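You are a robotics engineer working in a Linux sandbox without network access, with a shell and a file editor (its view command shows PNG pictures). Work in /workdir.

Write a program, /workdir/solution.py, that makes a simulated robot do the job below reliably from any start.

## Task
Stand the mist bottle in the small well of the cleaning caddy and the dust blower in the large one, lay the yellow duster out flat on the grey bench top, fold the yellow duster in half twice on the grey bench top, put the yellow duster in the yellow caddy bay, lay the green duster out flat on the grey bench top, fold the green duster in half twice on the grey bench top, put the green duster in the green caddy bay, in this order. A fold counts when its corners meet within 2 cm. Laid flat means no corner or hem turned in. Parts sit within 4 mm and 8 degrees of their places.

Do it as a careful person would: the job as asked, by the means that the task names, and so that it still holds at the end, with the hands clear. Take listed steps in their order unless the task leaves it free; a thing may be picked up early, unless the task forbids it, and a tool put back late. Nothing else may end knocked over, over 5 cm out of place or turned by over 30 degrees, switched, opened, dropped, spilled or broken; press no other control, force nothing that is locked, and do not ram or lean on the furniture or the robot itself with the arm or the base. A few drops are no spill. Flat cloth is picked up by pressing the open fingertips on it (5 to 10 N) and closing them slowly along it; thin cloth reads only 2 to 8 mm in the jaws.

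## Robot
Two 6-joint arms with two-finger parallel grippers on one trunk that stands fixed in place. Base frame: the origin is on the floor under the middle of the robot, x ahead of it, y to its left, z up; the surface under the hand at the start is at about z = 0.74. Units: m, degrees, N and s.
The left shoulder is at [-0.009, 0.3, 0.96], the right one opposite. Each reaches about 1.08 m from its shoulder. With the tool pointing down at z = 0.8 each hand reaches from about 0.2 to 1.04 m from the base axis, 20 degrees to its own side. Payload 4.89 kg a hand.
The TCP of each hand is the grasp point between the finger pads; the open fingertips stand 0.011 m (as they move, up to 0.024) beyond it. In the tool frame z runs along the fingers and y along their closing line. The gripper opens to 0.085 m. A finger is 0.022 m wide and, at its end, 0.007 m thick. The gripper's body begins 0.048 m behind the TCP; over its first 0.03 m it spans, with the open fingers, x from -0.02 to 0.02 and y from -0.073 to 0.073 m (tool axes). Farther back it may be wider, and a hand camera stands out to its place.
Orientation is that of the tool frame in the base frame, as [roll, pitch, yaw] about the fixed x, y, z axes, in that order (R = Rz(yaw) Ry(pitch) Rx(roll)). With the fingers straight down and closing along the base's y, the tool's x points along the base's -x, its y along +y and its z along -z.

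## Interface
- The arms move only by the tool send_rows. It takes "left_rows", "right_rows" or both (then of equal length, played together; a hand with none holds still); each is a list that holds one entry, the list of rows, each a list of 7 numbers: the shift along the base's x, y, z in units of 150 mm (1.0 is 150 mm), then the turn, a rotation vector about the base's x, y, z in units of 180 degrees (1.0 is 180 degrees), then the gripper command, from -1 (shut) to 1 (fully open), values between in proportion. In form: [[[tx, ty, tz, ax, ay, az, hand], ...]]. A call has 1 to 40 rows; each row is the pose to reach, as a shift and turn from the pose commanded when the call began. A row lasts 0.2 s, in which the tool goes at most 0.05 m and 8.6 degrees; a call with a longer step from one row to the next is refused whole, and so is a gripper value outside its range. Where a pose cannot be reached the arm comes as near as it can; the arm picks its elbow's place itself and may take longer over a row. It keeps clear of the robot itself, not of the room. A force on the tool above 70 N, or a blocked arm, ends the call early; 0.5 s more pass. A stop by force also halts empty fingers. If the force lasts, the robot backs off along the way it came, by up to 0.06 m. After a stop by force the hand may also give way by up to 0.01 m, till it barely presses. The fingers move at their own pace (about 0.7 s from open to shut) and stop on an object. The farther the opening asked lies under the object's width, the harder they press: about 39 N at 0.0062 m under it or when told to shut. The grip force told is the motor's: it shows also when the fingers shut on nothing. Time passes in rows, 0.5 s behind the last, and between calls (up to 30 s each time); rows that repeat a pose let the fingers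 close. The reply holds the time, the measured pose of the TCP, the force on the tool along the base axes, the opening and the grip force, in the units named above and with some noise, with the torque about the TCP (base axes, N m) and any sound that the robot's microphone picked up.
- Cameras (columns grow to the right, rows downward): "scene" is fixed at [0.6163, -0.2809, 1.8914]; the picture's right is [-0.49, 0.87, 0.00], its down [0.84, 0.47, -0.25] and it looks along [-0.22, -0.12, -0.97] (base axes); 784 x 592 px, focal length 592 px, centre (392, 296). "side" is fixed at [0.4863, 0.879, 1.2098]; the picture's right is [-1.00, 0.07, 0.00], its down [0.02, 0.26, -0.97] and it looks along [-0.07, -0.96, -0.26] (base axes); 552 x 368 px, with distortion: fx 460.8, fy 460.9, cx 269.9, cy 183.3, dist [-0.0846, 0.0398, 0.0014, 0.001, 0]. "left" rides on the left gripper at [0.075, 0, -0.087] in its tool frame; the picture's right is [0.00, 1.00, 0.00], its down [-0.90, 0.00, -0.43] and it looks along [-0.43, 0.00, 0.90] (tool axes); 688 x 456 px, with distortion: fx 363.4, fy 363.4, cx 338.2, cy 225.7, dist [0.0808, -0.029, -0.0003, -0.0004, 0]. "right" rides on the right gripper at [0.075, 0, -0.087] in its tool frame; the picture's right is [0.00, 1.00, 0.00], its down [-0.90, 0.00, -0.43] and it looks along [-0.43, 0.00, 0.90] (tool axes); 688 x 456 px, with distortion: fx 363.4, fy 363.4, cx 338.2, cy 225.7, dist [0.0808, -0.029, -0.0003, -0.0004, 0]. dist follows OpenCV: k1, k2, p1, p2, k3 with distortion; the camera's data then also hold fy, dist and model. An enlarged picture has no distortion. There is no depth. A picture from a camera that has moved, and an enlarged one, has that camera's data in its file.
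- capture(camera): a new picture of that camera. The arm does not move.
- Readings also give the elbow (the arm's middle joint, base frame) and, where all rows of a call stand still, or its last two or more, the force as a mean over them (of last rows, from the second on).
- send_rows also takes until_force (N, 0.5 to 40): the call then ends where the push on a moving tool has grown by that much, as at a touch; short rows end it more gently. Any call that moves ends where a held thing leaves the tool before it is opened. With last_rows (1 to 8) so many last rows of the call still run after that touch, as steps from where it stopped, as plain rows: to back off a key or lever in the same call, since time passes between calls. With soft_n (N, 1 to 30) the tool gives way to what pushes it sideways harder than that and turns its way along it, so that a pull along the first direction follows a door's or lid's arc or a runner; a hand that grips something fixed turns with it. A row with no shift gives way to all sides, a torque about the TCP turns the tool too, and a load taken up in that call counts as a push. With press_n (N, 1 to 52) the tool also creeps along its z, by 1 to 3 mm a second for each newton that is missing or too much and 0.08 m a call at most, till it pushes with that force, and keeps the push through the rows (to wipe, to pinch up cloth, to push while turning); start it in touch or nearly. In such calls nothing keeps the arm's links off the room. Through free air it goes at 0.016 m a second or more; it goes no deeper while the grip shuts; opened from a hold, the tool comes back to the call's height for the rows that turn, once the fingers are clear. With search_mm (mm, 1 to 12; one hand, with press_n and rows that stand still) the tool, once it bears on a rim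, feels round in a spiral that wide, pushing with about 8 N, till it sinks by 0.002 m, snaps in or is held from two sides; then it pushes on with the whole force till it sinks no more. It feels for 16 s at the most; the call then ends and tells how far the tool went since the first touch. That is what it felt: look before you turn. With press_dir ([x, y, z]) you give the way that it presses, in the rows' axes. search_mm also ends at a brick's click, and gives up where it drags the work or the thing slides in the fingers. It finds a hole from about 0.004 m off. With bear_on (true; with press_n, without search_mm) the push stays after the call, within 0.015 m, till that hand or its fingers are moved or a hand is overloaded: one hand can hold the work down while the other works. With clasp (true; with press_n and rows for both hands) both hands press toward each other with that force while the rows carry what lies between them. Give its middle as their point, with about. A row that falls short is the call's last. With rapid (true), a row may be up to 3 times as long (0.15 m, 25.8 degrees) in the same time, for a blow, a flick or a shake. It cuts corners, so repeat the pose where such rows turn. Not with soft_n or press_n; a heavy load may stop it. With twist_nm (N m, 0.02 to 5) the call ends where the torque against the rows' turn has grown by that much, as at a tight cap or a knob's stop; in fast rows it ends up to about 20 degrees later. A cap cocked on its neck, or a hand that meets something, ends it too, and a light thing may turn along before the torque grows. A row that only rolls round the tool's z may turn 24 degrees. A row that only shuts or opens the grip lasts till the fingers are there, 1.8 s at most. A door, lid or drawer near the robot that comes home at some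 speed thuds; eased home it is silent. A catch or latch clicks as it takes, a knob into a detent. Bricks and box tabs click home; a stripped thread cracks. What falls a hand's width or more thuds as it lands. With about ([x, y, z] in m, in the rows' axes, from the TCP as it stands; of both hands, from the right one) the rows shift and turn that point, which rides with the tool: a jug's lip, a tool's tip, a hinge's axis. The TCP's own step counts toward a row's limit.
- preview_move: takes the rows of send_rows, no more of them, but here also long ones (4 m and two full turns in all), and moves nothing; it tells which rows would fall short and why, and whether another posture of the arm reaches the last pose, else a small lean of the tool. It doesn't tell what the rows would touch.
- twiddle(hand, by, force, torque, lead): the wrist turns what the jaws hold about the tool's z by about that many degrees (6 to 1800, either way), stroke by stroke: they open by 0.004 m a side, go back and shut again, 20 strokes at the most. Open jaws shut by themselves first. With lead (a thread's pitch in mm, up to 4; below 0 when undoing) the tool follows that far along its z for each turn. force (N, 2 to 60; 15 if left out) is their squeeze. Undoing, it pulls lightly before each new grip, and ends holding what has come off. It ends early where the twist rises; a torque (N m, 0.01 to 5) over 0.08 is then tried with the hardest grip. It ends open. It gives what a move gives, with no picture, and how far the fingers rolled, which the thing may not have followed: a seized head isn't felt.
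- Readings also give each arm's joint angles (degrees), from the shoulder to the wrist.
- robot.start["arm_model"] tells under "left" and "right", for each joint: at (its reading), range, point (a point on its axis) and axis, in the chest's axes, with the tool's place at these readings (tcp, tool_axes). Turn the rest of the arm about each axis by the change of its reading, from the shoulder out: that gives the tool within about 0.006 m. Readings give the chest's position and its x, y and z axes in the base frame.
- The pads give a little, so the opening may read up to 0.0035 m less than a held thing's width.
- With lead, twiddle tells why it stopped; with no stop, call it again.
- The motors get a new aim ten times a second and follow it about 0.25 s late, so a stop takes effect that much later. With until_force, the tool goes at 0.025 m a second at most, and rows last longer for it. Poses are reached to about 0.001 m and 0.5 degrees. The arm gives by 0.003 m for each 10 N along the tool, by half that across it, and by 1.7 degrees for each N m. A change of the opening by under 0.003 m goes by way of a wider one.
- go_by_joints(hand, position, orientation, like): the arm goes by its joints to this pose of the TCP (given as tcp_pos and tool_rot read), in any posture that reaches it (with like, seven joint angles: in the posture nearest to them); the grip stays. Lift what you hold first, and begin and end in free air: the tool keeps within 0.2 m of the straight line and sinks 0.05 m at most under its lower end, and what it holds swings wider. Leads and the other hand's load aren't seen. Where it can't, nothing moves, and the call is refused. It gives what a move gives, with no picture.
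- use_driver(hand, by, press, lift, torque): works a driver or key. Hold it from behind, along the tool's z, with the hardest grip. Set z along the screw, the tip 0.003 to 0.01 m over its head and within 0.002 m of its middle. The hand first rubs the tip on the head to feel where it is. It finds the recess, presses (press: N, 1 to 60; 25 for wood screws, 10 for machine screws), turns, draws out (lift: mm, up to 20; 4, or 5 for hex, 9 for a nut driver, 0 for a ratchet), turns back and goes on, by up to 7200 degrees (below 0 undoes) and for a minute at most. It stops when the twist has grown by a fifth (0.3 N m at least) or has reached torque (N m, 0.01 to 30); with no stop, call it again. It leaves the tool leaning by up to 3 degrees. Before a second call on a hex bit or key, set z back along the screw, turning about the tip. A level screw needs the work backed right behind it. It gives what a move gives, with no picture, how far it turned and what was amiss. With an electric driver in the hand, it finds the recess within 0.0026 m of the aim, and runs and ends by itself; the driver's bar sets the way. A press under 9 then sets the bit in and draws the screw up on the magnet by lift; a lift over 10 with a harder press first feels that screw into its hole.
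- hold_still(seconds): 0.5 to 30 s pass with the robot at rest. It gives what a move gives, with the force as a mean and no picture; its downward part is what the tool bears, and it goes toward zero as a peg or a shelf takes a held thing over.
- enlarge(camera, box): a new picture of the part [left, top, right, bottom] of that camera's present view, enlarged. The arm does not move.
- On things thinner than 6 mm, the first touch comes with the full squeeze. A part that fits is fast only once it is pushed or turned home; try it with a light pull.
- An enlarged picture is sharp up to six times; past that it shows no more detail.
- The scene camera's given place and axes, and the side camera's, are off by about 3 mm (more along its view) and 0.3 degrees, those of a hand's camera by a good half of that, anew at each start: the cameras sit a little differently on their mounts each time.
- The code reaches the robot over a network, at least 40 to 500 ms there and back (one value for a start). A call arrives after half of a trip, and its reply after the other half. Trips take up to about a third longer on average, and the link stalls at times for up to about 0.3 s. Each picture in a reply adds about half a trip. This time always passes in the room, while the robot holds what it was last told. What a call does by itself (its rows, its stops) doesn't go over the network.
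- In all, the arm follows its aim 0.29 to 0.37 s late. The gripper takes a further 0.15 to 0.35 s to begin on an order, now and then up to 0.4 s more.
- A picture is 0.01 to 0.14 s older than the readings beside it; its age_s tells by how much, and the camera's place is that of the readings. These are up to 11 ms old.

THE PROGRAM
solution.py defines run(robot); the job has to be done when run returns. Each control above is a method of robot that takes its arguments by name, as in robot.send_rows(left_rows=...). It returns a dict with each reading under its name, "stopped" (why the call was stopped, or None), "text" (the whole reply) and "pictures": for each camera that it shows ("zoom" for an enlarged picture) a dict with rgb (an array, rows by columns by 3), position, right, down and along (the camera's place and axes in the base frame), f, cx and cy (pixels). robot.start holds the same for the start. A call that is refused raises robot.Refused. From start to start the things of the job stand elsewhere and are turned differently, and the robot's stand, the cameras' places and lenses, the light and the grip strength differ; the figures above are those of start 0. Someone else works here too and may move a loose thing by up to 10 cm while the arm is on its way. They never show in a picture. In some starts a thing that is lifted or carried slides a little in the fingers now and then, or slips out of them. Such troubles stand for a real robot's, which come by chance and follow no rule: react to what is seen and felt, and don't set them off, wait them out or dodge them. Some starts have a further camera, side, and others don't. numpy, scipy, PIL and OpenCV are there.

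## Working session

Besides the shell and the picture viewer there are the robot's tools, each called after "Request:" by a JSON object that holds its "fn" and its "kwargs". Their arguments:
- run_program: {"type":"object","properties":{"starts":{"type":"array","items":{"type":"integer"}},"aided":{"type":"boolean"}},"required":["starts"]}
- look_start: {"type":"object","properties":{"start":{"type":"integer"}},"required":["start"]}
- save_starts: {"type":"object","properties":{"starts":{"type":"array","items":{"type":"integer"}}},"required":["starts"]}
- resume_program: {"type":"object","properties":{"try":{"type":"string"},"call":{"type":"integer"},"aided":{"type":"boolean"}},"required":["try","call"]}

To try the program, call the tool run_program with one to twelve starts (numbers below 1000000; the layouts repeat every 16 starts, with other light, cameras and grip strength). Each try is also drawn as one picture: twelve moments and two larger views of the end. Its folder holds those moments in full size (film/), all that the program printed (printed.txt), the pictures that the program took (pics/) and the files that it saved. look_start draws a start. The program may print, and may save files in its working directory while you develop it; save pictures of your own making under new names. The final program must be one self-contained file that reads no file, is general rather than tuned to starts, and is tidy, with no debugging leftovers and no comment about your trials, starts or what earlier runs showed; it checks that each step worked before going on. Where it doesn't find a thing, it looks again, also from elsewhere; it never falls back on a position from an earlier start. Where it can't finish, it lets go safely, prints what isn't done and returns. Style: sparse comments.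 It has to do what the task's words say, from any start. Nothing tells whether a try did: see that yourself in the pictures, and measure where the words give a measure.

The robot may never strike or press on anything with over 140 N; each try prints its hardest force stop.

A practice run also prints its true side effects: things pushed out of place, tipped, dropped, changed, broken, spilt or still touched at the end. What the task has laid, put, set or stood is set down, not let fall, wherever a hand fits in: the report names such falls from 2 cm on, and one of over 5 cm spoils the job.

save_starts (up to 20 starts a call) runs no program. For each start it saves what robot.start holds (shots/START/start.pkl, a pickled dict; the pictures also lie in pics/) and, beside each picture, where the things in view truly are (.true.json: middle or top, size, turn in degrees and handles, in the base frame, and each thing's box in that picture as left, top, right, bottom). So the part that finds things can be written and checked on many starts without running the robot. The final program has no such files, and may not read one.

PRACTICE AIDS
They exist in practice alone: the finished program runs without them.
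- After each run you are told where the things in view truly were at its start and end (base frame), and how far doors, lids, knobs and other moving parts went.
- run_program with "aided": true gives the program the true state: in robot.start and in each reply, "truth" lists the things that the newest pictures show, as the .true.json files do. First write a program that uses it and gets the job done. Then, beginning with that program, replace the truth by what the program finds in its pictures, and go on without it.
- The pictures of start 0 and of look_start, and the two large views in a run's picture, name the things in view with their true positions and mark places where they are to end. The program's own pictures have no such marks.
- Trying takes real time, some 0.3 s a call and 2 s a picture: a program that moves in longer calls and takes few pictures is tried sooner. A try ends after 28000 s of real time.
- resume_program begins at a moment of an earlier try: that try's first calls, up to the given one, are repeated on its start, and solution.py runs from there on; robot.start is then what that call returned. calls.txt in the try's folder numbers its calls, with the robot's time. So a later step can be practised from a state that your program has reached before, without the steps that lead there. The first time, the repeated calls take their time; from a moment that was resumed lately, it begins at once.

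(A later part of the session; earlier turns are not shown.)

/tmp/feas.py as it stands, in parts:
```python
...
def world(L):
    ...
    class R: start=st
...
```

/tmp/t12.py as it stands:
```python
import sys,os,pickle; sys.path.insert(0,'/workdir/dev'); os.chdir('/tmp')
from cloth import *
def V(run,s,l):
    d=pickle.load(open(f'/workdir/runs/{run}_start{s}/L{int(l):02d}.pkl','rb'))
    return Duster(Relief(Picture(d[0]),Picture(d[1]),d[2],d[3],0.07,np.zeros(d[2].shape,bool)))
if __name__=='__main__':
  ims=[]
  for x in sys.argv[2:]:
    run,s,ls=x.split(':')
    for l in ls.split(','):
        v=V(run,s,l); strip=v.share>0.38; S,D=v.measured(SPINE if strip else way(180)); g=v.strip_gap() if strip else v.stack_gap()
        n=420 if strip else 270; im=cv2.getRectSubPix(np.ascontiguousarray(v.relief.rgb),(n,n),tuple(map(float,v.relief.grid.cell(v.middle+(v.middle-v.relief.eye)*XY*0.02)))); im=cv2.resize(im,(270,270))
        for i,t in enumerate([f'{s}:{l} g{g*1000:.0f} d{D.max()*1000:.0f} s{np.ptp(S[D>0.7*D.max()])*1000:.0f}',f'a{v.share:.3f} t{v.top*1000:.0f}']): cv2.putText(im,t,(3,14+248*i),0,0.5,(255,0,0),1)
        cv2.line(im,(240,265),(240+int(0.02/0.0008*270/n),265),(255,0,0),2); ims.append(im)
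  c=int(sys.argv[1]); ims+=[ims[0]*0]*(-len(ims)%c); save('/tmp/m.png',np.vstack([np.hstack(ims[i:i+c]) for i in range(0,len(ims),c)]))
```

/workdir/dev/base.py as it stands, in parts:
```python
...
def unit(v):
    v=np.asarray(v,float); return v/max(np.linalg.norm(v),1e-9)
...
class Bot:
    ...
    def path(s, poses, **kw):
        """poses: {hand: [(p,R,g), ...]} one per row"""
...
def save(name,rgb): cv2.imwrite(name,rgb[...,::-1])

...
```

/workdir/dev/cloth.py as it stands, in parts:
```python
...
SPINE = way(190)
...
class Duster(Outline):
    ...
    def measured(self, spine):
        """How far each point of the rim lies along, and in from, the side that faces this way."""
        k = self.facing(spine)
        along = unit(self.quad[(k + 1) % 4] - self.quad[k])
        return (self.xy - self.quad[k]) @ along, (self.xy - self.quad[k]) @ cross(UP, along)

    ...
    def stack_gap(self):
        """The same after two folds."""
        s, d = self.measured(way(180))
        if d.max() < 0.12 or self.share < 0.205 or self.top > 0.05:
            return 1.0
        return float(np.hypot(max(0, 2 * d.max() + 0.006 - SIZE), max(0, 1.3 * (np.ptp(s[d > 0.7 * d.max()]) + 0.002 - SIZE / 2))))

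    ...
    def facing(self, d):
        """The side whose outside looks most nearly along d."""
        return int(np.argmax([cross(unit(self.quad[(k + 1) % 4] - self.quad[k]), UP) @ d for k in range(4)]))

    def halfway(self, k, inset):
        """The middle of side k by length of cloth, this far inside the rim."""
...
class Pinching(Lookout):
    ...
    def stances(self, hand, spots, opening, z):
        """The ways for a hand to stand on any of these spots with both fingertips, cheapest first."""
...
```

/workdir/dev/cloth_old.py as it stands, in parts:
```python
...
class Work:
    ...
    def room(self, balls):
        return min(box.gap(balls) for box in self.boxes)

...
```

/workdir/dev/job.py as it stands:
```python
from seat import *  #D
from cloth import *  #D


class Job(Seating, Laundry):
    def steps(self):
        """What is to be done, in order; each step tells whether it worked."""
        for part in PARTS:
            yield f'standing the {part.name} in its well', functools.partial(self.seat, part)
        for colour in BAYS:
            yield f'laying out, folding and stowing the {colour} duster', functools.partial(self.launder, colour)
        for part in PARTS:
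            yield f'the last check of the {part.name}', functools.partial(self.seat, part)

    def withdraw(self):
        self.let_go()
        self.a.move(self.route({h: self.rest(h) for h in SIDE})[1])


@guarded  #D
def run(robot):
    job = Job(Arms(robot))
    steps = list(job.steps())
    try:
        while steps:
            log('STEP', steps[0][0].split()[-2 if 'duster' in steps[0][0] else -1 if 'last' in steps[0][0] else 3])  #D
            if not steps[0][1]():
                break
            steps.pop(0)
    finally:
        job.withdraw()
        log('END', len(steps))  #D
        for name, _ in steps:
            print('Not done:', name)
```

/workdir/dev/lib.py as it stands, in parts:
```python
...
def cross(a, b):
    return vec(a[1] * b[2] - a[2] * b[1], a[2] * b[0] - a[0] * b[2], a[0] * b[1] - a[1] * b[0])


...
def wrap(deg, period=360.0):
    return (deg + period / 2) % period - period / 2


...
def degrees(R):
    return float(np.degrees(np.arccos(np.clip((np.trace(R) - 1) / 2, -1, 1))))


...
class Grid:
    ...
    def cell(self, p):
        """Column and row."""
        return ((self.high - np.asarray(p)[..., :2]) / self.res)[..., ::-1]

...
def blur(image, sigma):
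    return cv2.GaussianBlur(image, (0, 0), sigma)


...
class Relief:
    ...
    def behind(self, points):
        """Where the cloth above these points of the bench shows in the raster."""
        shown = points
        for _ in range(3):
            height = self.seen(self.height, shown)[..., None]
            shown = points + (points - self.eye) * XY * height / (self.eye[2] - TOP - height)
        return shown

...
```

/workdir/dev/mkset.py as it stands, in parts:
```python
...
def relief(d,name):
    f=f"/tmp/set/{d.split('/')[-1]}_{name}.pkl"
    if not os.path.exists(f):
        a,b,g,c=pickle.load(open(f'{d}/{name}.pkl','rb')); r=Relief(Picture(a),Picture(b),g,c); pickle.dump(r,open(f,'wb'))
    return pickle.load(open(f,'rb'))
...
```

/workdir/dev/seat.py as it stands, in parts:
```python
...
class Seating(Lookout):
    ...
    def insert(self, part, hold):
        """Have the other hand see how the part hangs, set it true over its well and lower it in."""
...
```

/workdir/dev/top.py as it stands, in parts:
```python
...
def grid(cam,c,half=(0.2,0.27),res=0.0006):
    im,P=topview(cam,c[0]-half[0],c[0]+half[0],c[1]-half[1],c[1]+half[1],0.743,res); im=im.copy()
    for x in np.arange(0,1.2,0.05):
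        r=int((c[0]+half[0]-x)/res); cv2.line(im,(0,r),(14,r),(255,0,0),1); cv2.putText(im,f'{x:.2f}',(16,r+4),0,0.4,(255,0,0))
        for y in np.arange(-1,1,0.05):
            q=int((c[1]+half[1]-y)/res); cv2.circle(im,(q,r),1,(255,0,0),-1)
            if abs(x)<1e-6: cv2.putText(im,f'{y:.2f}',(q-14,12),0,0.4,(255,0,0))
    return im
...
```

```bash
cd /tmp; cat > f7.py <<'E'
from feas import *
for L in range(16):
    w=world(L); t=np.array(w.room['tub']); pts=[vec(b[0],b[1])+s*b[2]*vec(b[4],b[5])+q*b[3]*vec(-b[5],b[4]) for b in t for s in(-1,1) for q in(-1,1)]; pts=np.array(pts)
    far=pts[pts[:,0]>w.near-0.03]
    print(L,round(w.near,3),round(w.mid,3),'cad y',round(w.caddy.p[1],3),'tub xmax',pts[:,0].max().round(3),'ymax',pts[:,1].max().round(3), far[:,1].max().round(3) if len(far) else None, 'rwall',round(w.room['walls'][1][1]+0.5,3))
for L in (0,3):
    w=world(L); print('layout',L,round(w.near,3),round(w.wall,3),round(w.mid,3))
    for ang in (-10,-20,-30):
      for y in (-0.05,-0.1,-0.15,-0.2):
        u=way(ang); x=w.near+0.015+0.145*abs(u[1]); spine=vec(x,y,0); hem=spine+u*0.145; across=cross(UP,u)
        out=[]
        for h,p in (('right',hem-u*0.01),('left',spine+u*0.016)):
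            st=w.stances(h,[Spot(p,across,0,0)],0.042,FELT)
            sg=1 if h=='right' else -1
            d={}
            for s in st: d.setdefault(round(wrap(s.yaw)),[]).append(round(np.degrees(np.arcsin(-s.R[:,2]@u*sg))))
            out.append((h,{k:(min(v),max(v)) for k,v in d.items()}))
        print('  ',ang,y,round(x,3),out)
E
python3 f7.py
```

```text
0 0.681 0.0 cad y -0.157 tub xmax 0.846 ymax -0.643 -0.707 rwall -0.93
1 0.631 0.0 cad y -0.105 tub xmax 0.659 ymax -0.53 -0.53 rwall -0.876
2 0.632 0.0 cad y -0.106 tub xmax 0.794 ymax -0.316 -0.403 rwall -0.88
3 0.682 -0.049 cad y -0.206 tub xmax 0.81 ymax -0.602 -0.602 rwall -0.976
4 0.682 0.0 cad y -0.156 tub xmax 0.843 ymax -0.58 -0.676 rwall -0.93
5 0.681 0.0 cad y -0.154 tub xmax 0.841 ymax -0.643 -0.71 rwall -0.926
6 0.631 0.0 cad y -0.007 tub xmax 0.752 ymax -0.504 -0.533 rwall -0.782
7 0.683 0.0 cad y -0.154 tub xmax 0.735 ymax -0.542 -0.652 rwall -0.926
8 0.631 0.0 cad y -0.105 tub xmax 0.702 ymax -0.394 -0.469 rwall -0.874
9 0.682 0.0 cad y -0.154 tub xmax 0.77 ymax -0.45 -0.511 rwall -0.93
10 0.633 0.0 cad y -0.007 tub xmax 0.671 ymax -0.407 -0.46 rwall -0.778
11 0.629 0.0 cad y -0.105 tub xmax 0.64 ymax -0.534 -0.568 rwall -0.874
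12 0.631 0.0 cad y -0.005 tub xmax 0.72 ymax -0.251 -0.251 rwall -0.776
13 0.682 -0.051 cad y -0.207 tub xmax 0.776 ymax -0.467 -0.467 rwall -0.982
14 0.682 -0.001 cad y -0.157 tub xmax 0.695 ymax -0.562 -0.562 rwall -0.928
15 0.681 0.0 cad y -0.155 tub xmax 0.874 ymax -0.614 -0.692 rwall -0.93
layout 0 0.681 1.032 0.0
   -10 -0.05 0.721 [('right', {-10: (-40, 8), 170: (-40, 8)}), ('left', {-10: (-16, 40), 170: (-16, 40)})]
   -10 -0.1 0.721 [('right', {-10: (-40, 12), 170: (-40, 12)}), ('left', {-10: (-12, 40), 170: (-12, 40)})]
   -10 -0.15 0.721 [('right', {-10: (-40, 16), 170: (-40, 16)}), ('left', {-10: (-4, 40), 170: (-4, 40)})]
   -10 -0.2 0.721 [('right', {-10: (-40, 20), 170: (-40, 20)}), ('left', {-10: (4, 40), 170: (4, 40)})]
   -20 -0.05 0.745 [('right', {-20: (-40, 8), 160: (-40, 8)}), ('left', {-20: (-12, 40)})]
   -20 -0.1 0.745 [('right', {-20: (-40, 12), 160: (-40, 12)}), ('left', {-20: (-8, 40)})]
   -20 -0.15 0.745 [('right', {-20: (-40, 16), 160: (-40, 16)}), ('left', {-20: (0, 36)})]
   -20 -0.2 0.745 [('right', {-20: (-40, 16), 160: (-40, 16)}), ('left', {-20: (8, 40), 160: (8, 40)})]
   -30 -0.05 0.768 [('right', {-30: (-40, 8), 150: (-40, 8)}), ('left', {-30: (-8, 36)})]
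   -30 -0.1 0.768 [('right', {-30: (-40, 12), 150: (-40, 12)}), ('left', {-30: (-4, 40)})]
   -30 -0.15 0.768 [('right', {-30: (-40, 16), 150: (-40, 16)}), ('left', {-30: (4, 36)})]
   -30 -0.2 0.768 [('right', {-30: (-40, 16), 150: (-40, 16)}), ('left', {-30: (12, 36)})]
layout 3 0.682 1.04 -0.049
   -10 -0.05 0.722 [('right', {-10: (-40, 8), 170: (-40, 8)}), ('left', {-10: (-16, 36), 170: (-16, 36)})]
   -10 -0.1 0.722 [('right', {-10: (-40, 12), 170: (-40, 12)}), ('left', {-10: (-12, 40), 170: (-12, 40)})]
   -10 -0.15 0.722 [('right', {-10: (-40, 16), 170: (-40, 16)}), ('left', {-10: (-4, 40), 170: (-4, 40)})]
   -10 -0.2 0.722 [('right', {-10: (-40, 20), 170: (-40, 20)}), ('left', {-10: (4, 40), 170: (4, 40)})]
   -20 -0.05 0.747 [('right', {-20: (-40, 8), 160: (-40, 8)}), ('left', {-20: (-12, 36)})]
   -20 -0.1 0.747 [('right', {-20: (-40, 12), 160: (-40, 12)}), ('left', {-20: (-4, 40)})]
   -20 -0.15 0.747 [('right', {-20: (-40, 16), 160: (-40, 16)}), ('left', {-20: (0, 40)})]
   -20 -0.2 0.747 [('right', {-20: (-40, 16), 160: (-40, 16)}), ('left', {-20: (8, 36), 160: (8, 40)})]
   -30 -0.05 0.77 [('right', {-30: (-40, 8), 150: (-40, 8)}), ('left', {-30: (-8, 32)})]
   -30 -0.1 0.77 [('right', {-30: (-40, 12), 150: (-40, 12)}), ('left', {-30: (0, 36)})]
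   -30 -0.15 0.77 [('right', {-30: (-40, 16), 150: (-40, 16)}), ('left', {-30: (4, 40)})]
   -30 -0.2 0.77 [('right', {-30: (-40, 16), 150: (-40, 16)}), ('left', {-30: (12, 36)})]
```

```bash
cd /workdir; cat /tmp/st.py; cat dev/dbg.py | head -90; cat dev/story.py
```

```text
import sys; sys.path.insert(0,'/tmp')
from t12 import *
import re,glob
# strips right after FOLD 1: rectified so that the spine is at the bottom; rgb and heights
out=[]
for run in sys.argv[2].split(','):
  for d in sorted(glob.glob(f'/workdir/runs/{run}_start*')):
    L=open(d+'/log.txt').read().split('\n'); s=d.split('start')[1]
    for i,l in enumerate(L):
        if ' FOLD 1' in l:
            nxt=next((m for m in L[i:i+14] if ' look ' in m),None)
            if nxt: out.append((run,s,int(nxt.split()[2][1:]),[m for m in L[i-1:i+12] if 'pinched' in m or 'taut' in m or 'tilt' in m]))
ims=[]
for run,s,l,info in out:
    v=V(run,s,l); k=v.facing(SPINE); a,b=v.quad[k],v.quad[(k+1)%4]; u=unit(b-a); n=cross(UP,u); m=(a+b)/2
    S,D=np.meshgrid(np.arange(-0.17,0.17,0.001),np.arange(0.175,-0.012,-0.001)); pts=m+S[...,None]*u+D[...,None]*n
    pts2=v.relief.behind(pts); cell=v.relief.grid.cell(pts2).astype(np.float32)
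    rgb=cv2.remap(v.relief.rgb,cell[...,0],cell[...,1],cv2.INTER_LINEAR).astype(np.float32); sh=blur(rgb,0.7); rgb=np.clip(sh+2*(sh-blur(rgb,4)),0,255).astype(np.uint8)
    h=cv2.remap(v.relief.height*v.relief.mask,cell[...,0],cell[...,1],cv2.INTER_LINEAR); col=cv2.applyColorMap(np.clip(h/0.02*255,0,255).astype(np.uint8),cv2.COLORMAP_TURBO)[...,::-1].copy()
    for im in (rgb,col): im[175-145,::6]=(255,0,0); im[::6,25]=im[::6,315]=(255,0,0)
    w=[re.search(r'w=(\S+)',x).group(1) for x in info if 'pinched' in x][:2]
    cv2.putText(rgb,f'{run} {s}:{l} w{w}',(28,170),0,0.45,(255,0,0),1); ims.append(np.vstack([rgb,col]))
c=int(sys.argv[1]); ims+=[ims[0]*0]*(-len(ims)%c); save('/tmp/m.png',np.vstack([np.hstack(ims[i:i+c]) for i in range(0,len(ims),c)]))
import sys,os,re,time,json,pickle
sys.path.insert(0,'/workdir/dev')
from lib import *
import lib
_f=None; T0=time.time(); CALLS=[0]; NOW=[0.0]
def start_no():
    m=re.search(r'start(\d+)',os.getcwd()); return int(m.group(1)) if m else 0
def fmt(x):
    if isinstance(x,np.ndarray): return np.array2string(x,precision=3,suppress_small=True,separator=',').replace(' ','').replace('\n','')
    if isinstance(x,(float,np.floating)): return f'{x:.4g}'
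    if isinstance(x,(list,tuple)): return '('+' '.join(map(fmt,x))+')'
    if isinstance(x,dict): return '{'+' '.join(f'{k}:{fmt(v)}' for k,v in x.items())+'}'
    return str(x)
def log(*a):
    global _f
    if _f is None: _f=open('log.txt','a')
    print(f'[{NOW[0]:.0f}|{time.time()-T0:.0f}|c{CALLS[0]}]',*map(fmt,a),file=_f,flush=True)
KNOWN=('stops so far','time_s','left_','right_','chest','left joints allow','right joints allow')
TRUTH=[None]
def note(self,r):
    CALLS[0]+=1
    if 'truth' in r: TRUTH[0]=r['truth']
    if 'left_tcp_pos' in r:
        self.now=r; NOW[0]=r['time_s']
        for l in r['text'].split('\n'):
            if not l.startswith(KNOWN) and 'as much as was asked' not in l and l.strip(): log('   note:',l[:200])
    return r
lib.Arms.note=note
def thing(name,truth=None):
    return next((t for t in (truth or TRUTH[0] or []) if t['name']==name),None)
def state(a,h):
    r=a.now; return f"{h} {r[h+'_tcp_pos']} {r[h+'_tool_rot']} F{r.get(h+'_mean force',r[h+'_force'])} w={r[h+'_grip_width']} ff={r[h+'_finger_force']}"
def save(name,rgb): cv2.imwrite(name,rgb[...,::-1])
def load(f):
    d=json.load(open(f[:-4]+'.json')); d['rgb']=cv2.imread(f)[...,::-1].copy(); return Picture(d)
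def draw(r,marks=(),top=0.03,ticks=True):
    col=cv2.applyColorMap(np.clip(r.height/top*255,0,255).astype(np.uint8),cv2.COLORMAP_TURBO)[...,::-1].copy()
    col[~r.sure]=col[~r.sure]//2; col[~r.mask]=0
    im=r.rgb.copy(); g=r.grid
    if ticks:
        for x in np.arange(0,1.2,0.05):
            for y in np.arange(-1,1,0.05):
                u=g.cell(vec(x,y)).astype(int); cv2.circle(im,tuple(map(int,u)),1,(255,0,0),-1)
                if abs(x)<1e-6: cv2.putText(im,f'{y:.2f}',(int(u[0])-14,12),0,0.35,(255,0,0))
                if abs(y)<1e-6: cv2.putText(im,f'{x:.2f}',(2,int(u[1])+4),0,0.35,(255,0,0))
    for m in marks:
        if m[0]=='o': cv2.circle(im,tuple(map(int,g.cell(m[1]))),5,m[2],1)
        if m[0]=='l': cv2.line(im,tuple(map(int,g.cell(m[1]))),tuple(map(int,g.cell(m[2]))),m[3],2)
        if m[0]=='t': cv2.putText(im,m[2],tuple(map(int,g.cell(m[1]))),0,0.7,(0,0,255),2)
        if m[0]=='T': cv2.putText(im,m[2],tuple(map(int,g.cell(m[1]))),0,0.9,(0,0,255),2)
    return np.hstack([im,col])

def guarded(f):
    def run(robot):
        try: f(robot)
        except Exception:
            import traceback
            log('CRASH',traceback.format_exc())
            if os.environ.get('FAKE'): raise
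            print('crash, see log')
    return run

def peeker(robot,a):
    n=[0]
    def peek(points=None):
        cam='side' if 'side' in robot.start['pictures'] else 'scene'
        pic=Picture(robot.start['pictures'][cam]); c=at(a.pos('right')+vec(0,0.04,0),0.84) if points is None else points
        uv=pic.project(c); H,W=pic.rgb.shape[:2]; w=0.22*pic.f[0]/norm(c-pic.pos); h=w*H/W
        m=np.clip(uv,[w,h],[W-w,H-h]); box=[int(x) for x in (m[0]-w,m[1]-h,m[0]+w,m[1]+h)]
        n[0]+=1; save(f'P{n[0]:02d}.png',a.note(robot.enlarge(camera=cam,box=box))['pictures']['zoom']['rgb'])
    return peek


def true_pose(part):
    t=thing(part.name)
    return t and ('TRUE',np.array(t['centre']),t.get('tilt'))
SHOTS=[0]
def shot(shape,pictures,pose):
    out=[]
    for s in shape.sightings(pictures,pose):
        s.marks(shape,pose); im=s.view.rgb.copy(); c=s.canvas
        im[(c!=np.roll(c,1,0))|(c!=np.roll(c,1,1))]=(255,0,255); out.append(im)
    SHOTS[0]+=1; save(f'S{SHOTS[0]:02d}.png',np.hstack(out))
import sys,glob,re
run=sys.argv[1]
for d in sorted(glob.glob(f'/workdir/runs/{run}_start*'),key=lambda d:int(re.findall(r'\d+',d)[-1])):
    if len(sys.argv)>2 and d.split('start')[-1] not in sys.argv[2].split(','): continue
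    out=[]
    for l in open(d+'/log.txt'):
        w=l.split()
        if len(w)<2 or l[0]!='[': continue
        last=w[0]
        if w[1]=='look': 
            g=min(map(float,w[-2:])) if 'gaps' in w else 1
            if out and out[-1].startswith(('FOLD1','C','R0','R2','R3','R5')) and g<1: g=float(w[-2 if out[-1]=='FOLD1' else -1]); out.append(f"[{w[2][1:]}:{float(w[5]):.2f} g{g*1000:.0f}]")
            else: out.append(f"[{w[2][1:]}:{float(w[5]):.2f}]")
        elif w[1]=='taut': out.append(f"{float(w[2])*100:.0f}{'+' if w[8]=='True' else '-'}")
        elif w[1]=='kind' and w[2]!='A': out[-1]+=w[2]
        elif w[1]=='LIGHT': out.append('l')
        elif w[1]=='ENDSEEN': out.append('E'+w[2].replace('[','').replace(']','')[:0]+','.join(str(round(float(x))) for x in re.findall(r'-?[\d.]+',w[2]))+f'b{float(w[3]):.2f}')
        elif w[1]=='RELAY': out.append('R'+w[2][3:]+'N'+w[3])
        elif w[1]=='drawn': out.append('d')
        elif w[1] in('brush','bare','FLIP','STOW'): out.append(w[1])
        elif w[1]=='CURE': out.append(f'cure{w[2]}{float(w[4]):.0f}')
        elif w[1]=='TRY': out.append(f'v{w[2]}:{float(w[4])*1000:.1f}')
        elif w[1]=='CATCH': out.append(f'C{float(w[2])*1000:.1f}/{float(w[3])*1000:.1f}')
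        elif w[1]=='INBAY': out.append(f'BAY{float(w[2])*1000:.0f}/{float(w[3])*1e4:.0f}')
        elif w[1] in('END','REDO','searched','shift'): out.append(w[1]+(w[2] if w[1]=='END' else ''))
        elif w[1]=='plan': out.append('p')
        elif w[1]=='in': out.append('i')
        elif w[1]=='MISHAP': out.append('M('+' '.join(w[2:7])[:22]+')')
        elif w[1] in('tilt','TRIAL','AGAIN','TIGHT','CRASH','cannot','trail','FOLD','STEP'): out.append(w[1]+(w[2] if w[1] in('tilt','STEP','FOLD') else '')+('('+','.join(w[3:])+')' if w[1]=='FOLD' and len(w)>3 else ''))
    print(d.split('start')[-1],last,' '.join(out).replace('trail','T'))
```

```bash
cd /workdir; python3 /tmp/st.py 4 030; for s in 352 354 355 358 361 366 368 370 371 381 382; do echo $s $(grep -A8 "FOLD 1" runs/030_start$s/log.txt | grep pinched | grep -oE "w=\S+"); done; grep -B12 -A6 "MISHAP stopped" runs/030_start382/log.txt | cut -c1-200
```

```text
352 w=0.0026 w=0.0025
354 w=0.0023 w=0.0027
355 w=0.0024 w=0.0021
358 w=0.0023 w=0.0025
361 w=0.0024 w=0.0024
366 w=0.0023 w=0.0023
368 w=0.0026 w=0.0024
370 w=0.0026 w=0.0026
371 w=0.0021 w=0.0022
381 w=0.0024 w=0.0025
382 w=0.0022 w=0.0026
[242|1111|c123] look L09 right area 0.4922 sides [0.144,0.293,0.142,0.289] top 0.0095 wavy 0.003655 blunt [0.005,0.001,0.001,0.005] keen [67.,83.,79.,40.] gaps 0.0009236 0.1924
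[242|1111|c123] tilt 26 0.6467 {left:(191.9 0) right:(11.94 28)} (79 82 79 82)
[242|1111|c123] FOLD 2 0.032 0.026 14
[251|1131|c126] pressed left [0.8296, 0.0155, 0.7651] [179.9, -0.4, 12.1] F[-1.25, 0.15, 14.31] w=0.0328 ff=1.1
[251|1131|c126] pressed right [0.7269, -0.0053, 0.7666] [179.5, 28.4, -168.3] F[-2.71, -1.39, 13.31] w=0.0328 ff=1.1
[253|1147|c127] closed left [0.8302, 0.0155, 0.7663] [179.9, -0.4, 12.0] F[1.3, -1.2, 11.8] w=0.0065 ff=3.6
[253|1147|c127] closed right [0.728, -0.0042, 0.7676] [179.8, 28.8, -168.0] F[-1.0, 1.0, 17.0] w=0.005 ff=3.5
[256|1164|c128] pinched left [0.8308, 0.0155, 0.7676] [179.9, -0.4, 12.0] F[-0.49, 0.01, 0.41] w=0.0036 ff=26.4
[256|1164|c128] pinched right [0.7294, -0.0041, 0.7682] [179.7, 28.9, -168.0] F[0.2, 0.07, 0.48] w=0.001 ff=26.8
[256|1164|c128] CATCH 0.0036 0.001
[266|1224|c132] laid 0 0.0036 0.0004
[272|1268|c135]    note: stopped in row 7 (right hand): the held thing left the tool; the commanded pose is now the measured one
[272|1268|c135] MISHAP stopped in row 7 (right hand): the held thing left the tool; the commanded pose is now the measured one
[276|1286|c136] trail left 1
[284|1342|c138] landed left [0.841, 0.1815, 0.7698] [-179.9, 0.3, -179.8] F[-0.04, -0.61, 3.8] w=0.0032 ff=26.7
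[286|1353|c139] unpinched left [0.8403, 0.2002, 0.766] [-179.8, 0.1, -179.9] F[0.2, -0.7, 2.7] w=0.0408 ff=0.9
```

View /tmp/m.png

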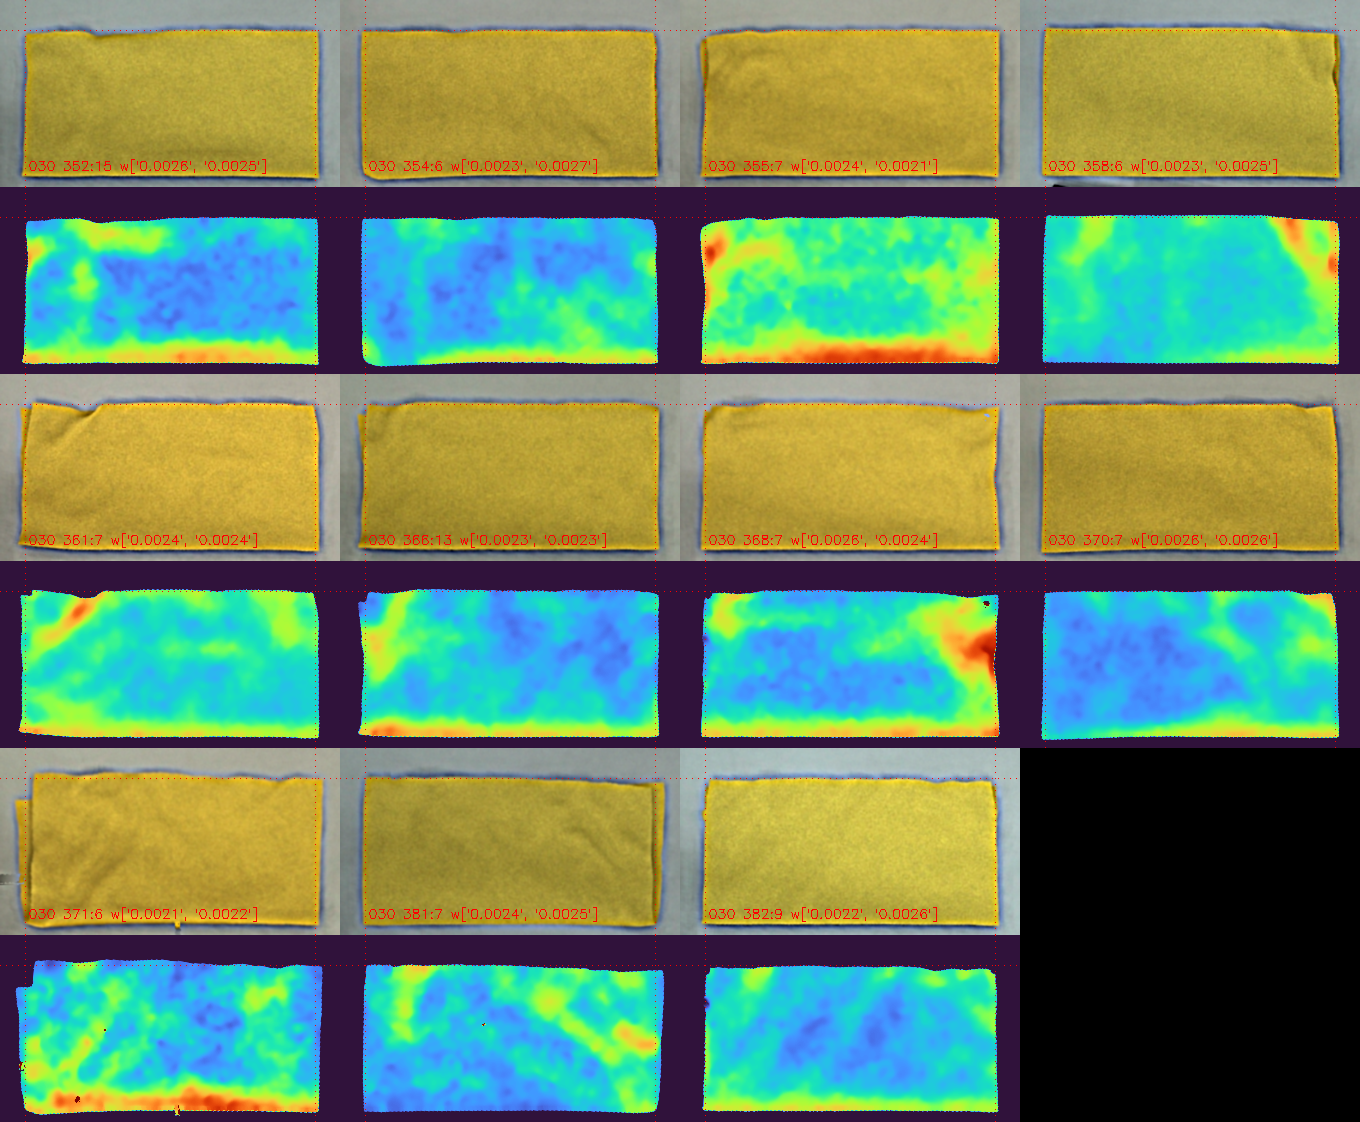

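```bash
cd /workdir; cat /tmp/t12.py | head -12; cat > /tmp/sk.py <<'E'
import sys; sys.path.insert(0,'/tmp')
from t12 import *
import re,glob
# stacks that have a close-up: rectified, spine at the bottom
def stacks(runs,pat='F'):
    for run in runs.split(','):
        for f in sorted(glob.glob(f'/workdir/runs/{run}_start*/{pat}*.png')):
            yield run,f.split('start')[1].split('/')[0],int(f[-6:-4])
def tile(v,text,spine=way(180)):
    k=v.facing(spine); a,b=v.quad[k],v.quad[(k+1)%4]; u=unit(b-a); n=cross(UP,u); m=(a+b)/2
    S,D=np.meshgrid(np.arange(-0.1,0.1,0.0008),np.arange(0.175,-0.012,-0.0008)); pts=m+S[...,None]*u+D[...,None]*n
    pts2=v.relief.behind(pts); cell=v.relief.grid.cell(pts2).astype(np.float32)
    rgb=cv2.remap(v.relief.rgb,cell[...,0],cell[...,1],cv2.INTER_LINEAR).astype(np.float32); sh=blur(rgb,0.7); rgb=np.clip(sh+1.5*(sh-blur(rgb,4)),0,255).astype(np.uint8)
    h=cv2.remap(v.relief.height*v.relief.mask,cell[...,0],cell[...,1],cv2.INTER_LINEAR); col=cv2.applyColorMap(np.clip(h/0.03*255,0,255).astype(np.uint8),cv2.COLORMAP_TURBO)[...,::-1].copy()
    for im in (rgb,col): im[int(30/.8),::6]=(255,0,0); im[::6,int(27.5/.8)]=im[::6,int(172.5/.8)]=(255,0,0)
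    cv2.putText(rgb,text,(4,12),0,0.45,(0,0,255),1); return np.vstack([rgb,col])
if __name__=='__main__':
    ims=[]
    for run,s,l in stacks(sys.argv[2],sys.argv[3] if len(sys.argv)>3 else 'F'):
        v=V(run,s,l); ss,d=v.measured(way(180))
        ims.append(tile(v,f'{s}:{l} d{d.max()*1000:.0f} w{np.ptp(ss[d>0.7*d.max()])*1000:.0f} g{v.stack_gap()*1000:.0f}'))
    c=int(sys.argv[1]); ims+=[ims[0]*0]*(-len(ims)%c); save('/tmp/m.png',np.vstack([np.hstack(ims[i:i+c]) for i in range(0,len(ims),c)]))
E
python3 /tmp/sk.py 7 030
```

```text
import sys,os,pickle; sys.path.insert(0,'/workdir/dev'); os.chdir('/tmp')
from cloth import *
def V(run,s,l):
    d=pickle.load(open(f'/workdir/runs/{run}_start{s}/L{int(l):02d}.pkl','rb'))
    return Duster(Relief(Picture(d[0]),Picture(d[1]),d[2],d[3],0.07,np.zeros(d[2].shape,bool)))
if __name__=='__main__':
  ims=[]
  for x in sys.argv[2:]:
    run,s,ls=x.split(':')
    for l in ls.split(','):
        v=V(run,s,l); strip=v.share>0.38; S,D=v.measured(SPINE if strip else way(180)); g=v.strip_gap() if strip else v.stack_gap()
        n=420 if strip else 270; im=cv2.getRectSubPix(np.ascontiguousarray(v.relief.rgb),(n,n),tuple(map(float,v.relief.grid.cell(v.middle+(v.middle-v.relief.eye)*XY*0.02)))); im=cv2.resize(im,(270,270))
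```

View /tmp/m.png

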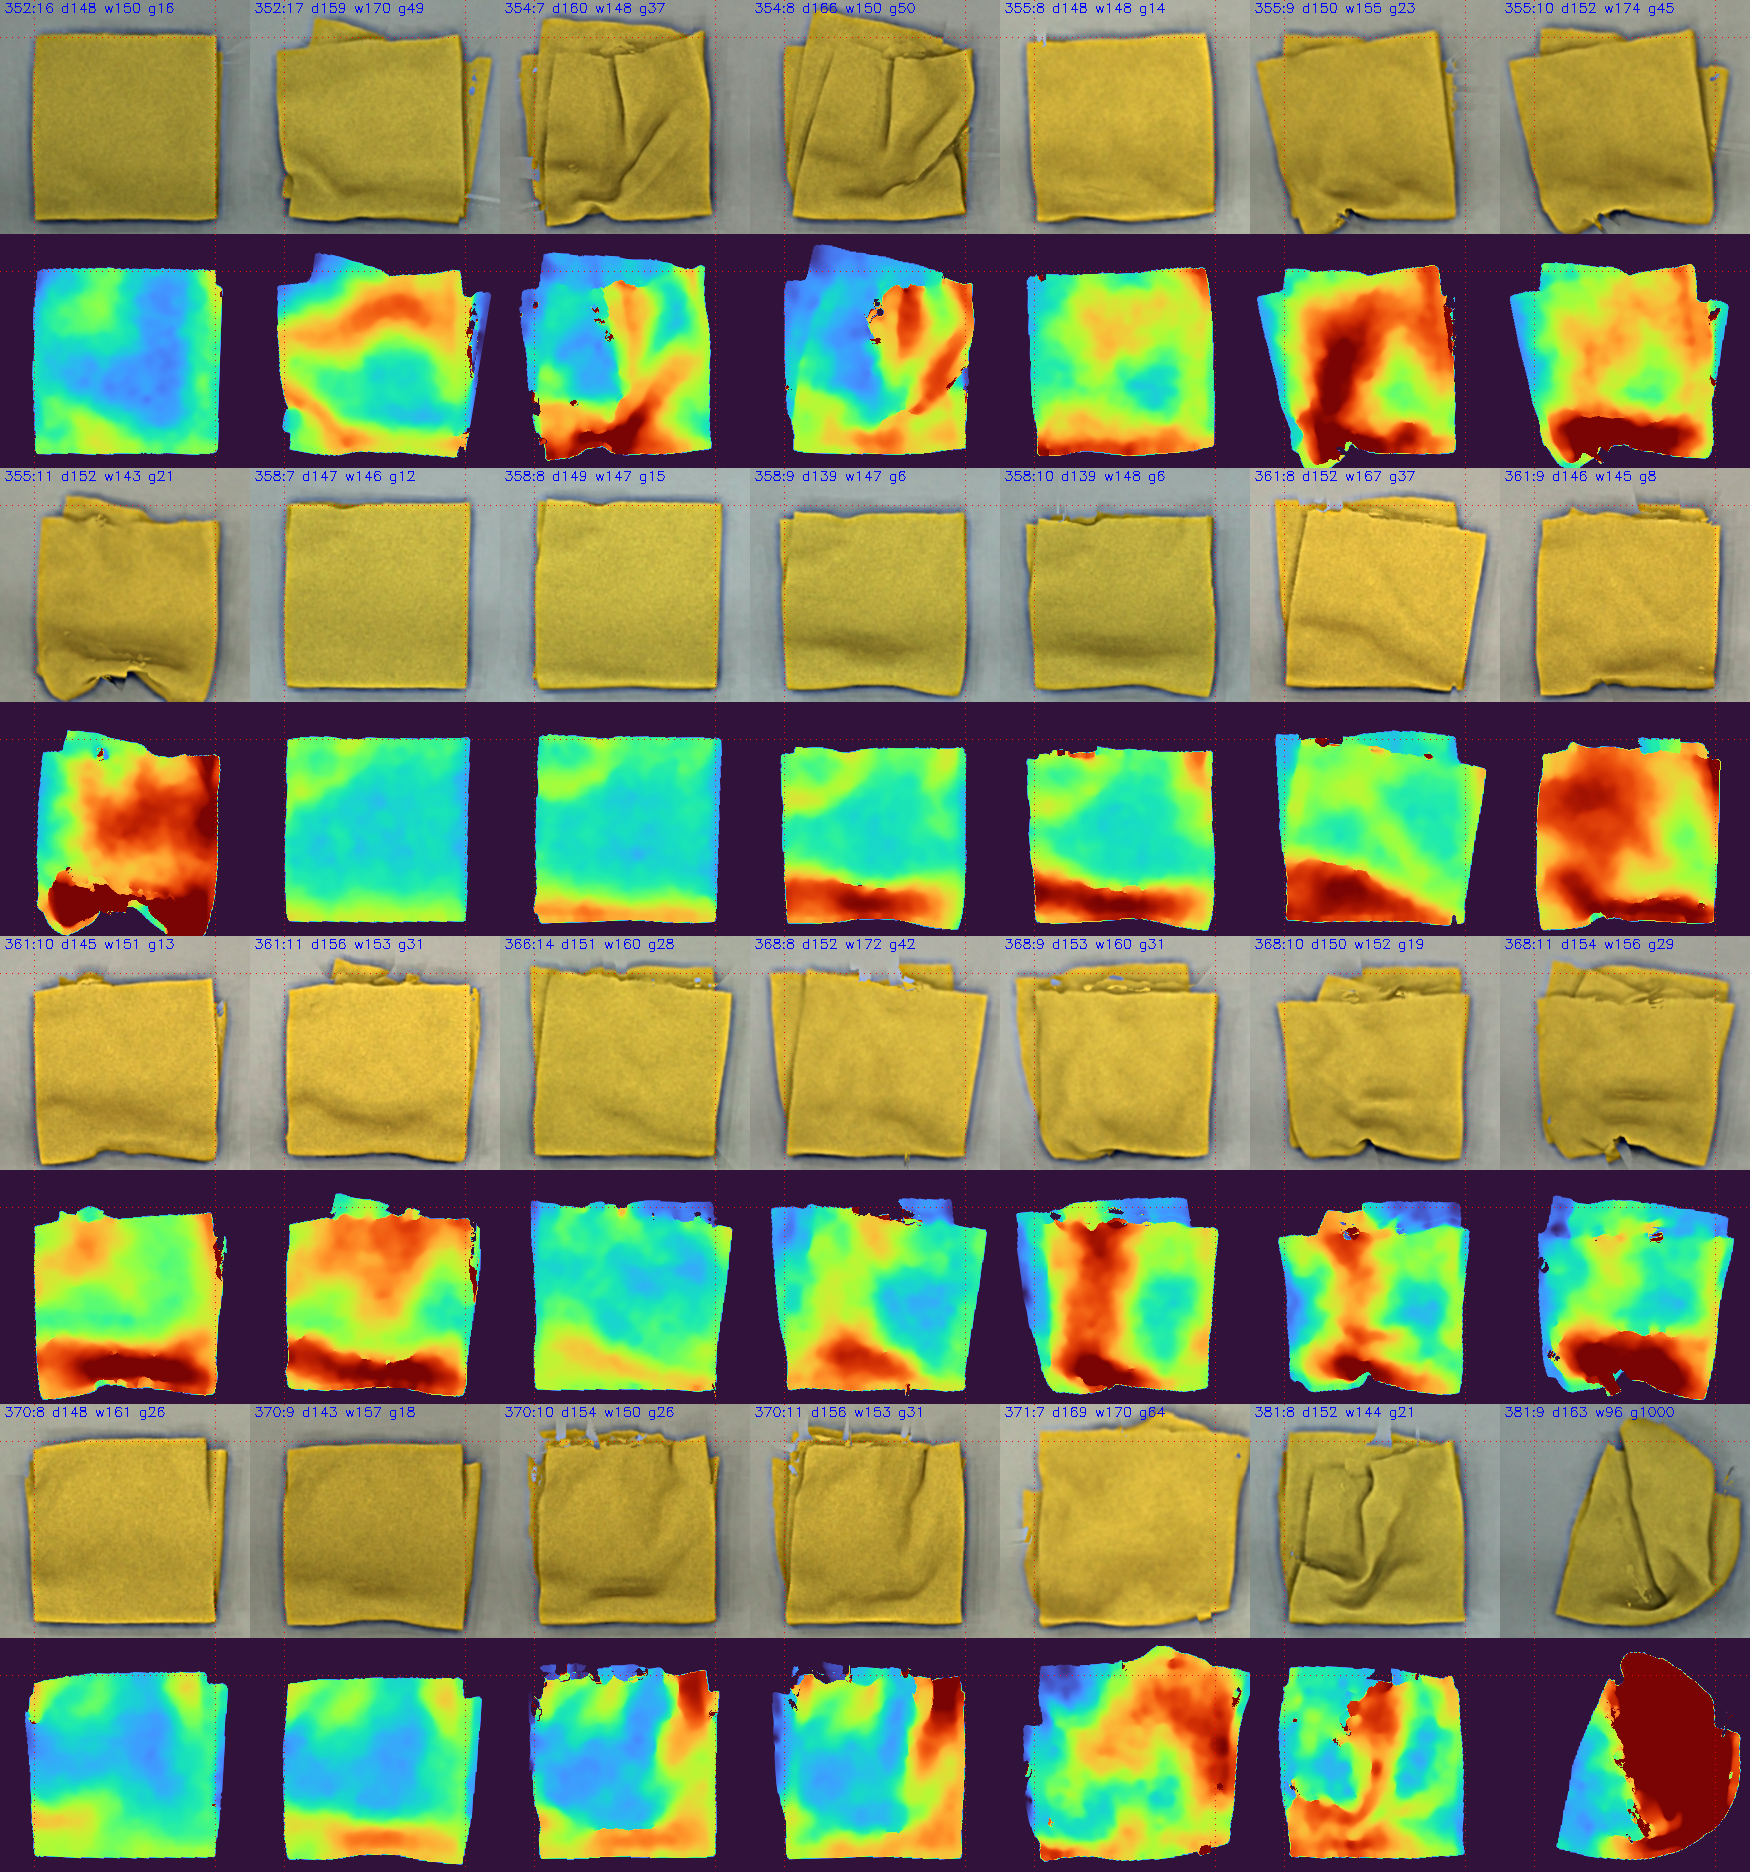

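```bash
cd /workdir; cat > /tmp/sq.py <<'E'
import sys; sys.path.insert(0,'/tmp')
from t12 import *
import re,glob
for run in sys.argv[1].split(','):
  for d in sorted(glob.glob(f'/workdir/runs/{run}_start*')):
    L=open(d+'/log.txt').read().split('\n'); s=d.split('start')[1]
    for i,l in enumerate(L):
        if ' FOLD 2' in l:
            look=next(m for m in L[i::-1] if ' look ' in m); n=int(look.split()[2][1:]); v=V(run,s,n)
            k=v.facing(SPINE); a,b=v.quad[k],v.quad[(k+1)%4]; u=unit(b-a); m=(a+b)/2; w=cross(UP,u)
            S=lambda p:round((p-m)@u*1000,1)
            o=[s,n,'plan',S(v.halfway(k+2,0.026)),S(v.halfway(k,0.016)),'quadhem',S((v.quad[(k+2)%4]+v.quad[(k+3)%4])/2)]
            for tag in ('pressed','closed','pinched'):
                o.append(tag)
                for h in SIDE:
                    x=next(x for x in L[i:] if f' {tag} {h}' in x); nums=[eval(t) for t in re.findall(r'\[[-\d., ]+\]',x)]
                    R=Rot.from_euler('xyz',nums[1],degrees=True).as_matrix(); q=np.array(nums[0])+R[:,2]*0.024
                    o.append(f"{S(q*XY)}({np.array(nums[2])@u:.0f}N,r{np.degrees(np.arcsin(R[2,1]))*np.sign(R[:,1]@u):.1f})" if tag!='pinched' else f"{S(q*XY)},{(q*XY-m)@w*1000:.0f}")
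            print(*o)
E
python3 /tmp/sq.py 030,029
```

```text
352 15 plan 1.7 1.4 quadhem 2.5 pressed 3.7(-0N,r-0.1) 4.5(2N,r0.3) closed 3.2(-0N,r-0.0) 5.1(3N,r0.2) pinched 2.8,119 4.8,20
354 6 plan -3.7 1.5 quadhem -2.2 pressed -0.5(-2N,r-0.0) 1.7(-0N,r-0.2) closed -0.9(-0N,r0.1) 1.5(1N,r0.1) pinched -0.4,118 1.6,26
355 7 plan -0.1 1.5 quadhem 1.1 pressed 3.3(-2N,r0.0) 0.0(-0N,r-0.4) closed 3.5(-2N,r0.3) -0.0(-1N,r0.2) pinched 4.2,120 0.6,25
358 6 plan -0.3 1.4 quadhem 1.1 pressed 3.5(-2N,r0.1) 3.5(1N,r-0.5) closed 3.6(-0N,r0.4) 2.8(1N,r-0.3) pinched 3.9,123 2.4,26
361 7 plan -1.9 1.5 quadhem -0.6 pressed 1.4(0N,r0.2) 5.3(1N,r0.2) closed 1.6(1N,r0.2) 5.7(3N,r0.4) pinched 1.7,122 6.8,23
366 13 plan -2.4 1.4 quadhem -0.9 pressed 2.1(-0N,r0.1) 6.0(-0N,r-0.2) closed 2.0(-1N,r0.3) 6.0(2N,r0.0) pinched 2.5,120 6.4,32
368 7 plan -2.9 1.4 quadhem -1.0 pressed 1.8(-0N,r0.2) 4.0(-1N,r-0.1) closed 1.5(-1N,r0.2) 3.1(-1N,r-0.4) pinched 1.4,121 3.3,29
370 7 plan -1.6 1.5 quadhem -0.2 pressed 3.0(-1N,r0.2) 6.3(1N,r0.2) closed 2.5(-0N,r0.4) 6.1(1N,r0.2) pinched 2.8,119 6.2,23
371 6 plan -3.6 1.4 quadhem -1.1 pressed 0.4(-0N,r0.6) 4.9(0N,r-0.2) closed -0.1(0N,r0.3) 5.3(2N,r-0.3) pinched 0.3,124 5.4,22
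381 7 plan 1.9 1.5 quadhem 4.1 pressed 4.5(-2N,r-0.3) 4.3(0N,r-0.3) closed 4.5(-1N,r0.2) 3.7(-0N,r-0.3) pinched 5.5,121 3.7,22
382 9 plan -1.2 1.4 quadhem 0.4 pressed 3.9(-0N,r0.1) 5.3(1N,r-0.4) closed 4.0(1N,r0.1) 4.4(-1N,r-0.2) pinched 4.1,116 4.5,24
320 6 plan -0.1 1.5 quadhem 1.6 pressed 5.3(-1N,r0.1) 2.4(-0N,r-0.4) closed 5.4(-0N,r0.3) 1.2(-2N,r-0.5) pinched 5.6,118 1.0,26
322 14 plan -0.1 1.5 quadhem 1.5 pressed 3.2(-0N,r-0.1) 2.0(-1N,r-0.3) closed 2.7(1N,r0.2) 1.6(-2N,r-0.5) pinched 2.4,121 1.4,23
332 7 plan -4.2 1.5 quadhem -2.9 pressed -2.6(-1N,r0.2) 6.9(-0N,r0.0) closed -1.9(2N,r0.2) 6.1(-1N,r-0.2) pinched -2.1,123 6.0,29
332 17 plan 1.1 1.5 quadhem 2.6 pressed 3.9(1N,r0.5) 1.2(0N,r-0.3) closed 3.7(1N,r0.3) 0.7(-0N,r-0.1) pinched 3.7,123 0.7,24
348 17 plan -3.6 1.4 quadhem -2.4 pressed 2.7(-0N,r-0.0) 2.1(1N,r0.2) closed 2.0(-0N,r0.5) 1.9(3N,r-0.0) pinched 2.0,118 1.9,26
```

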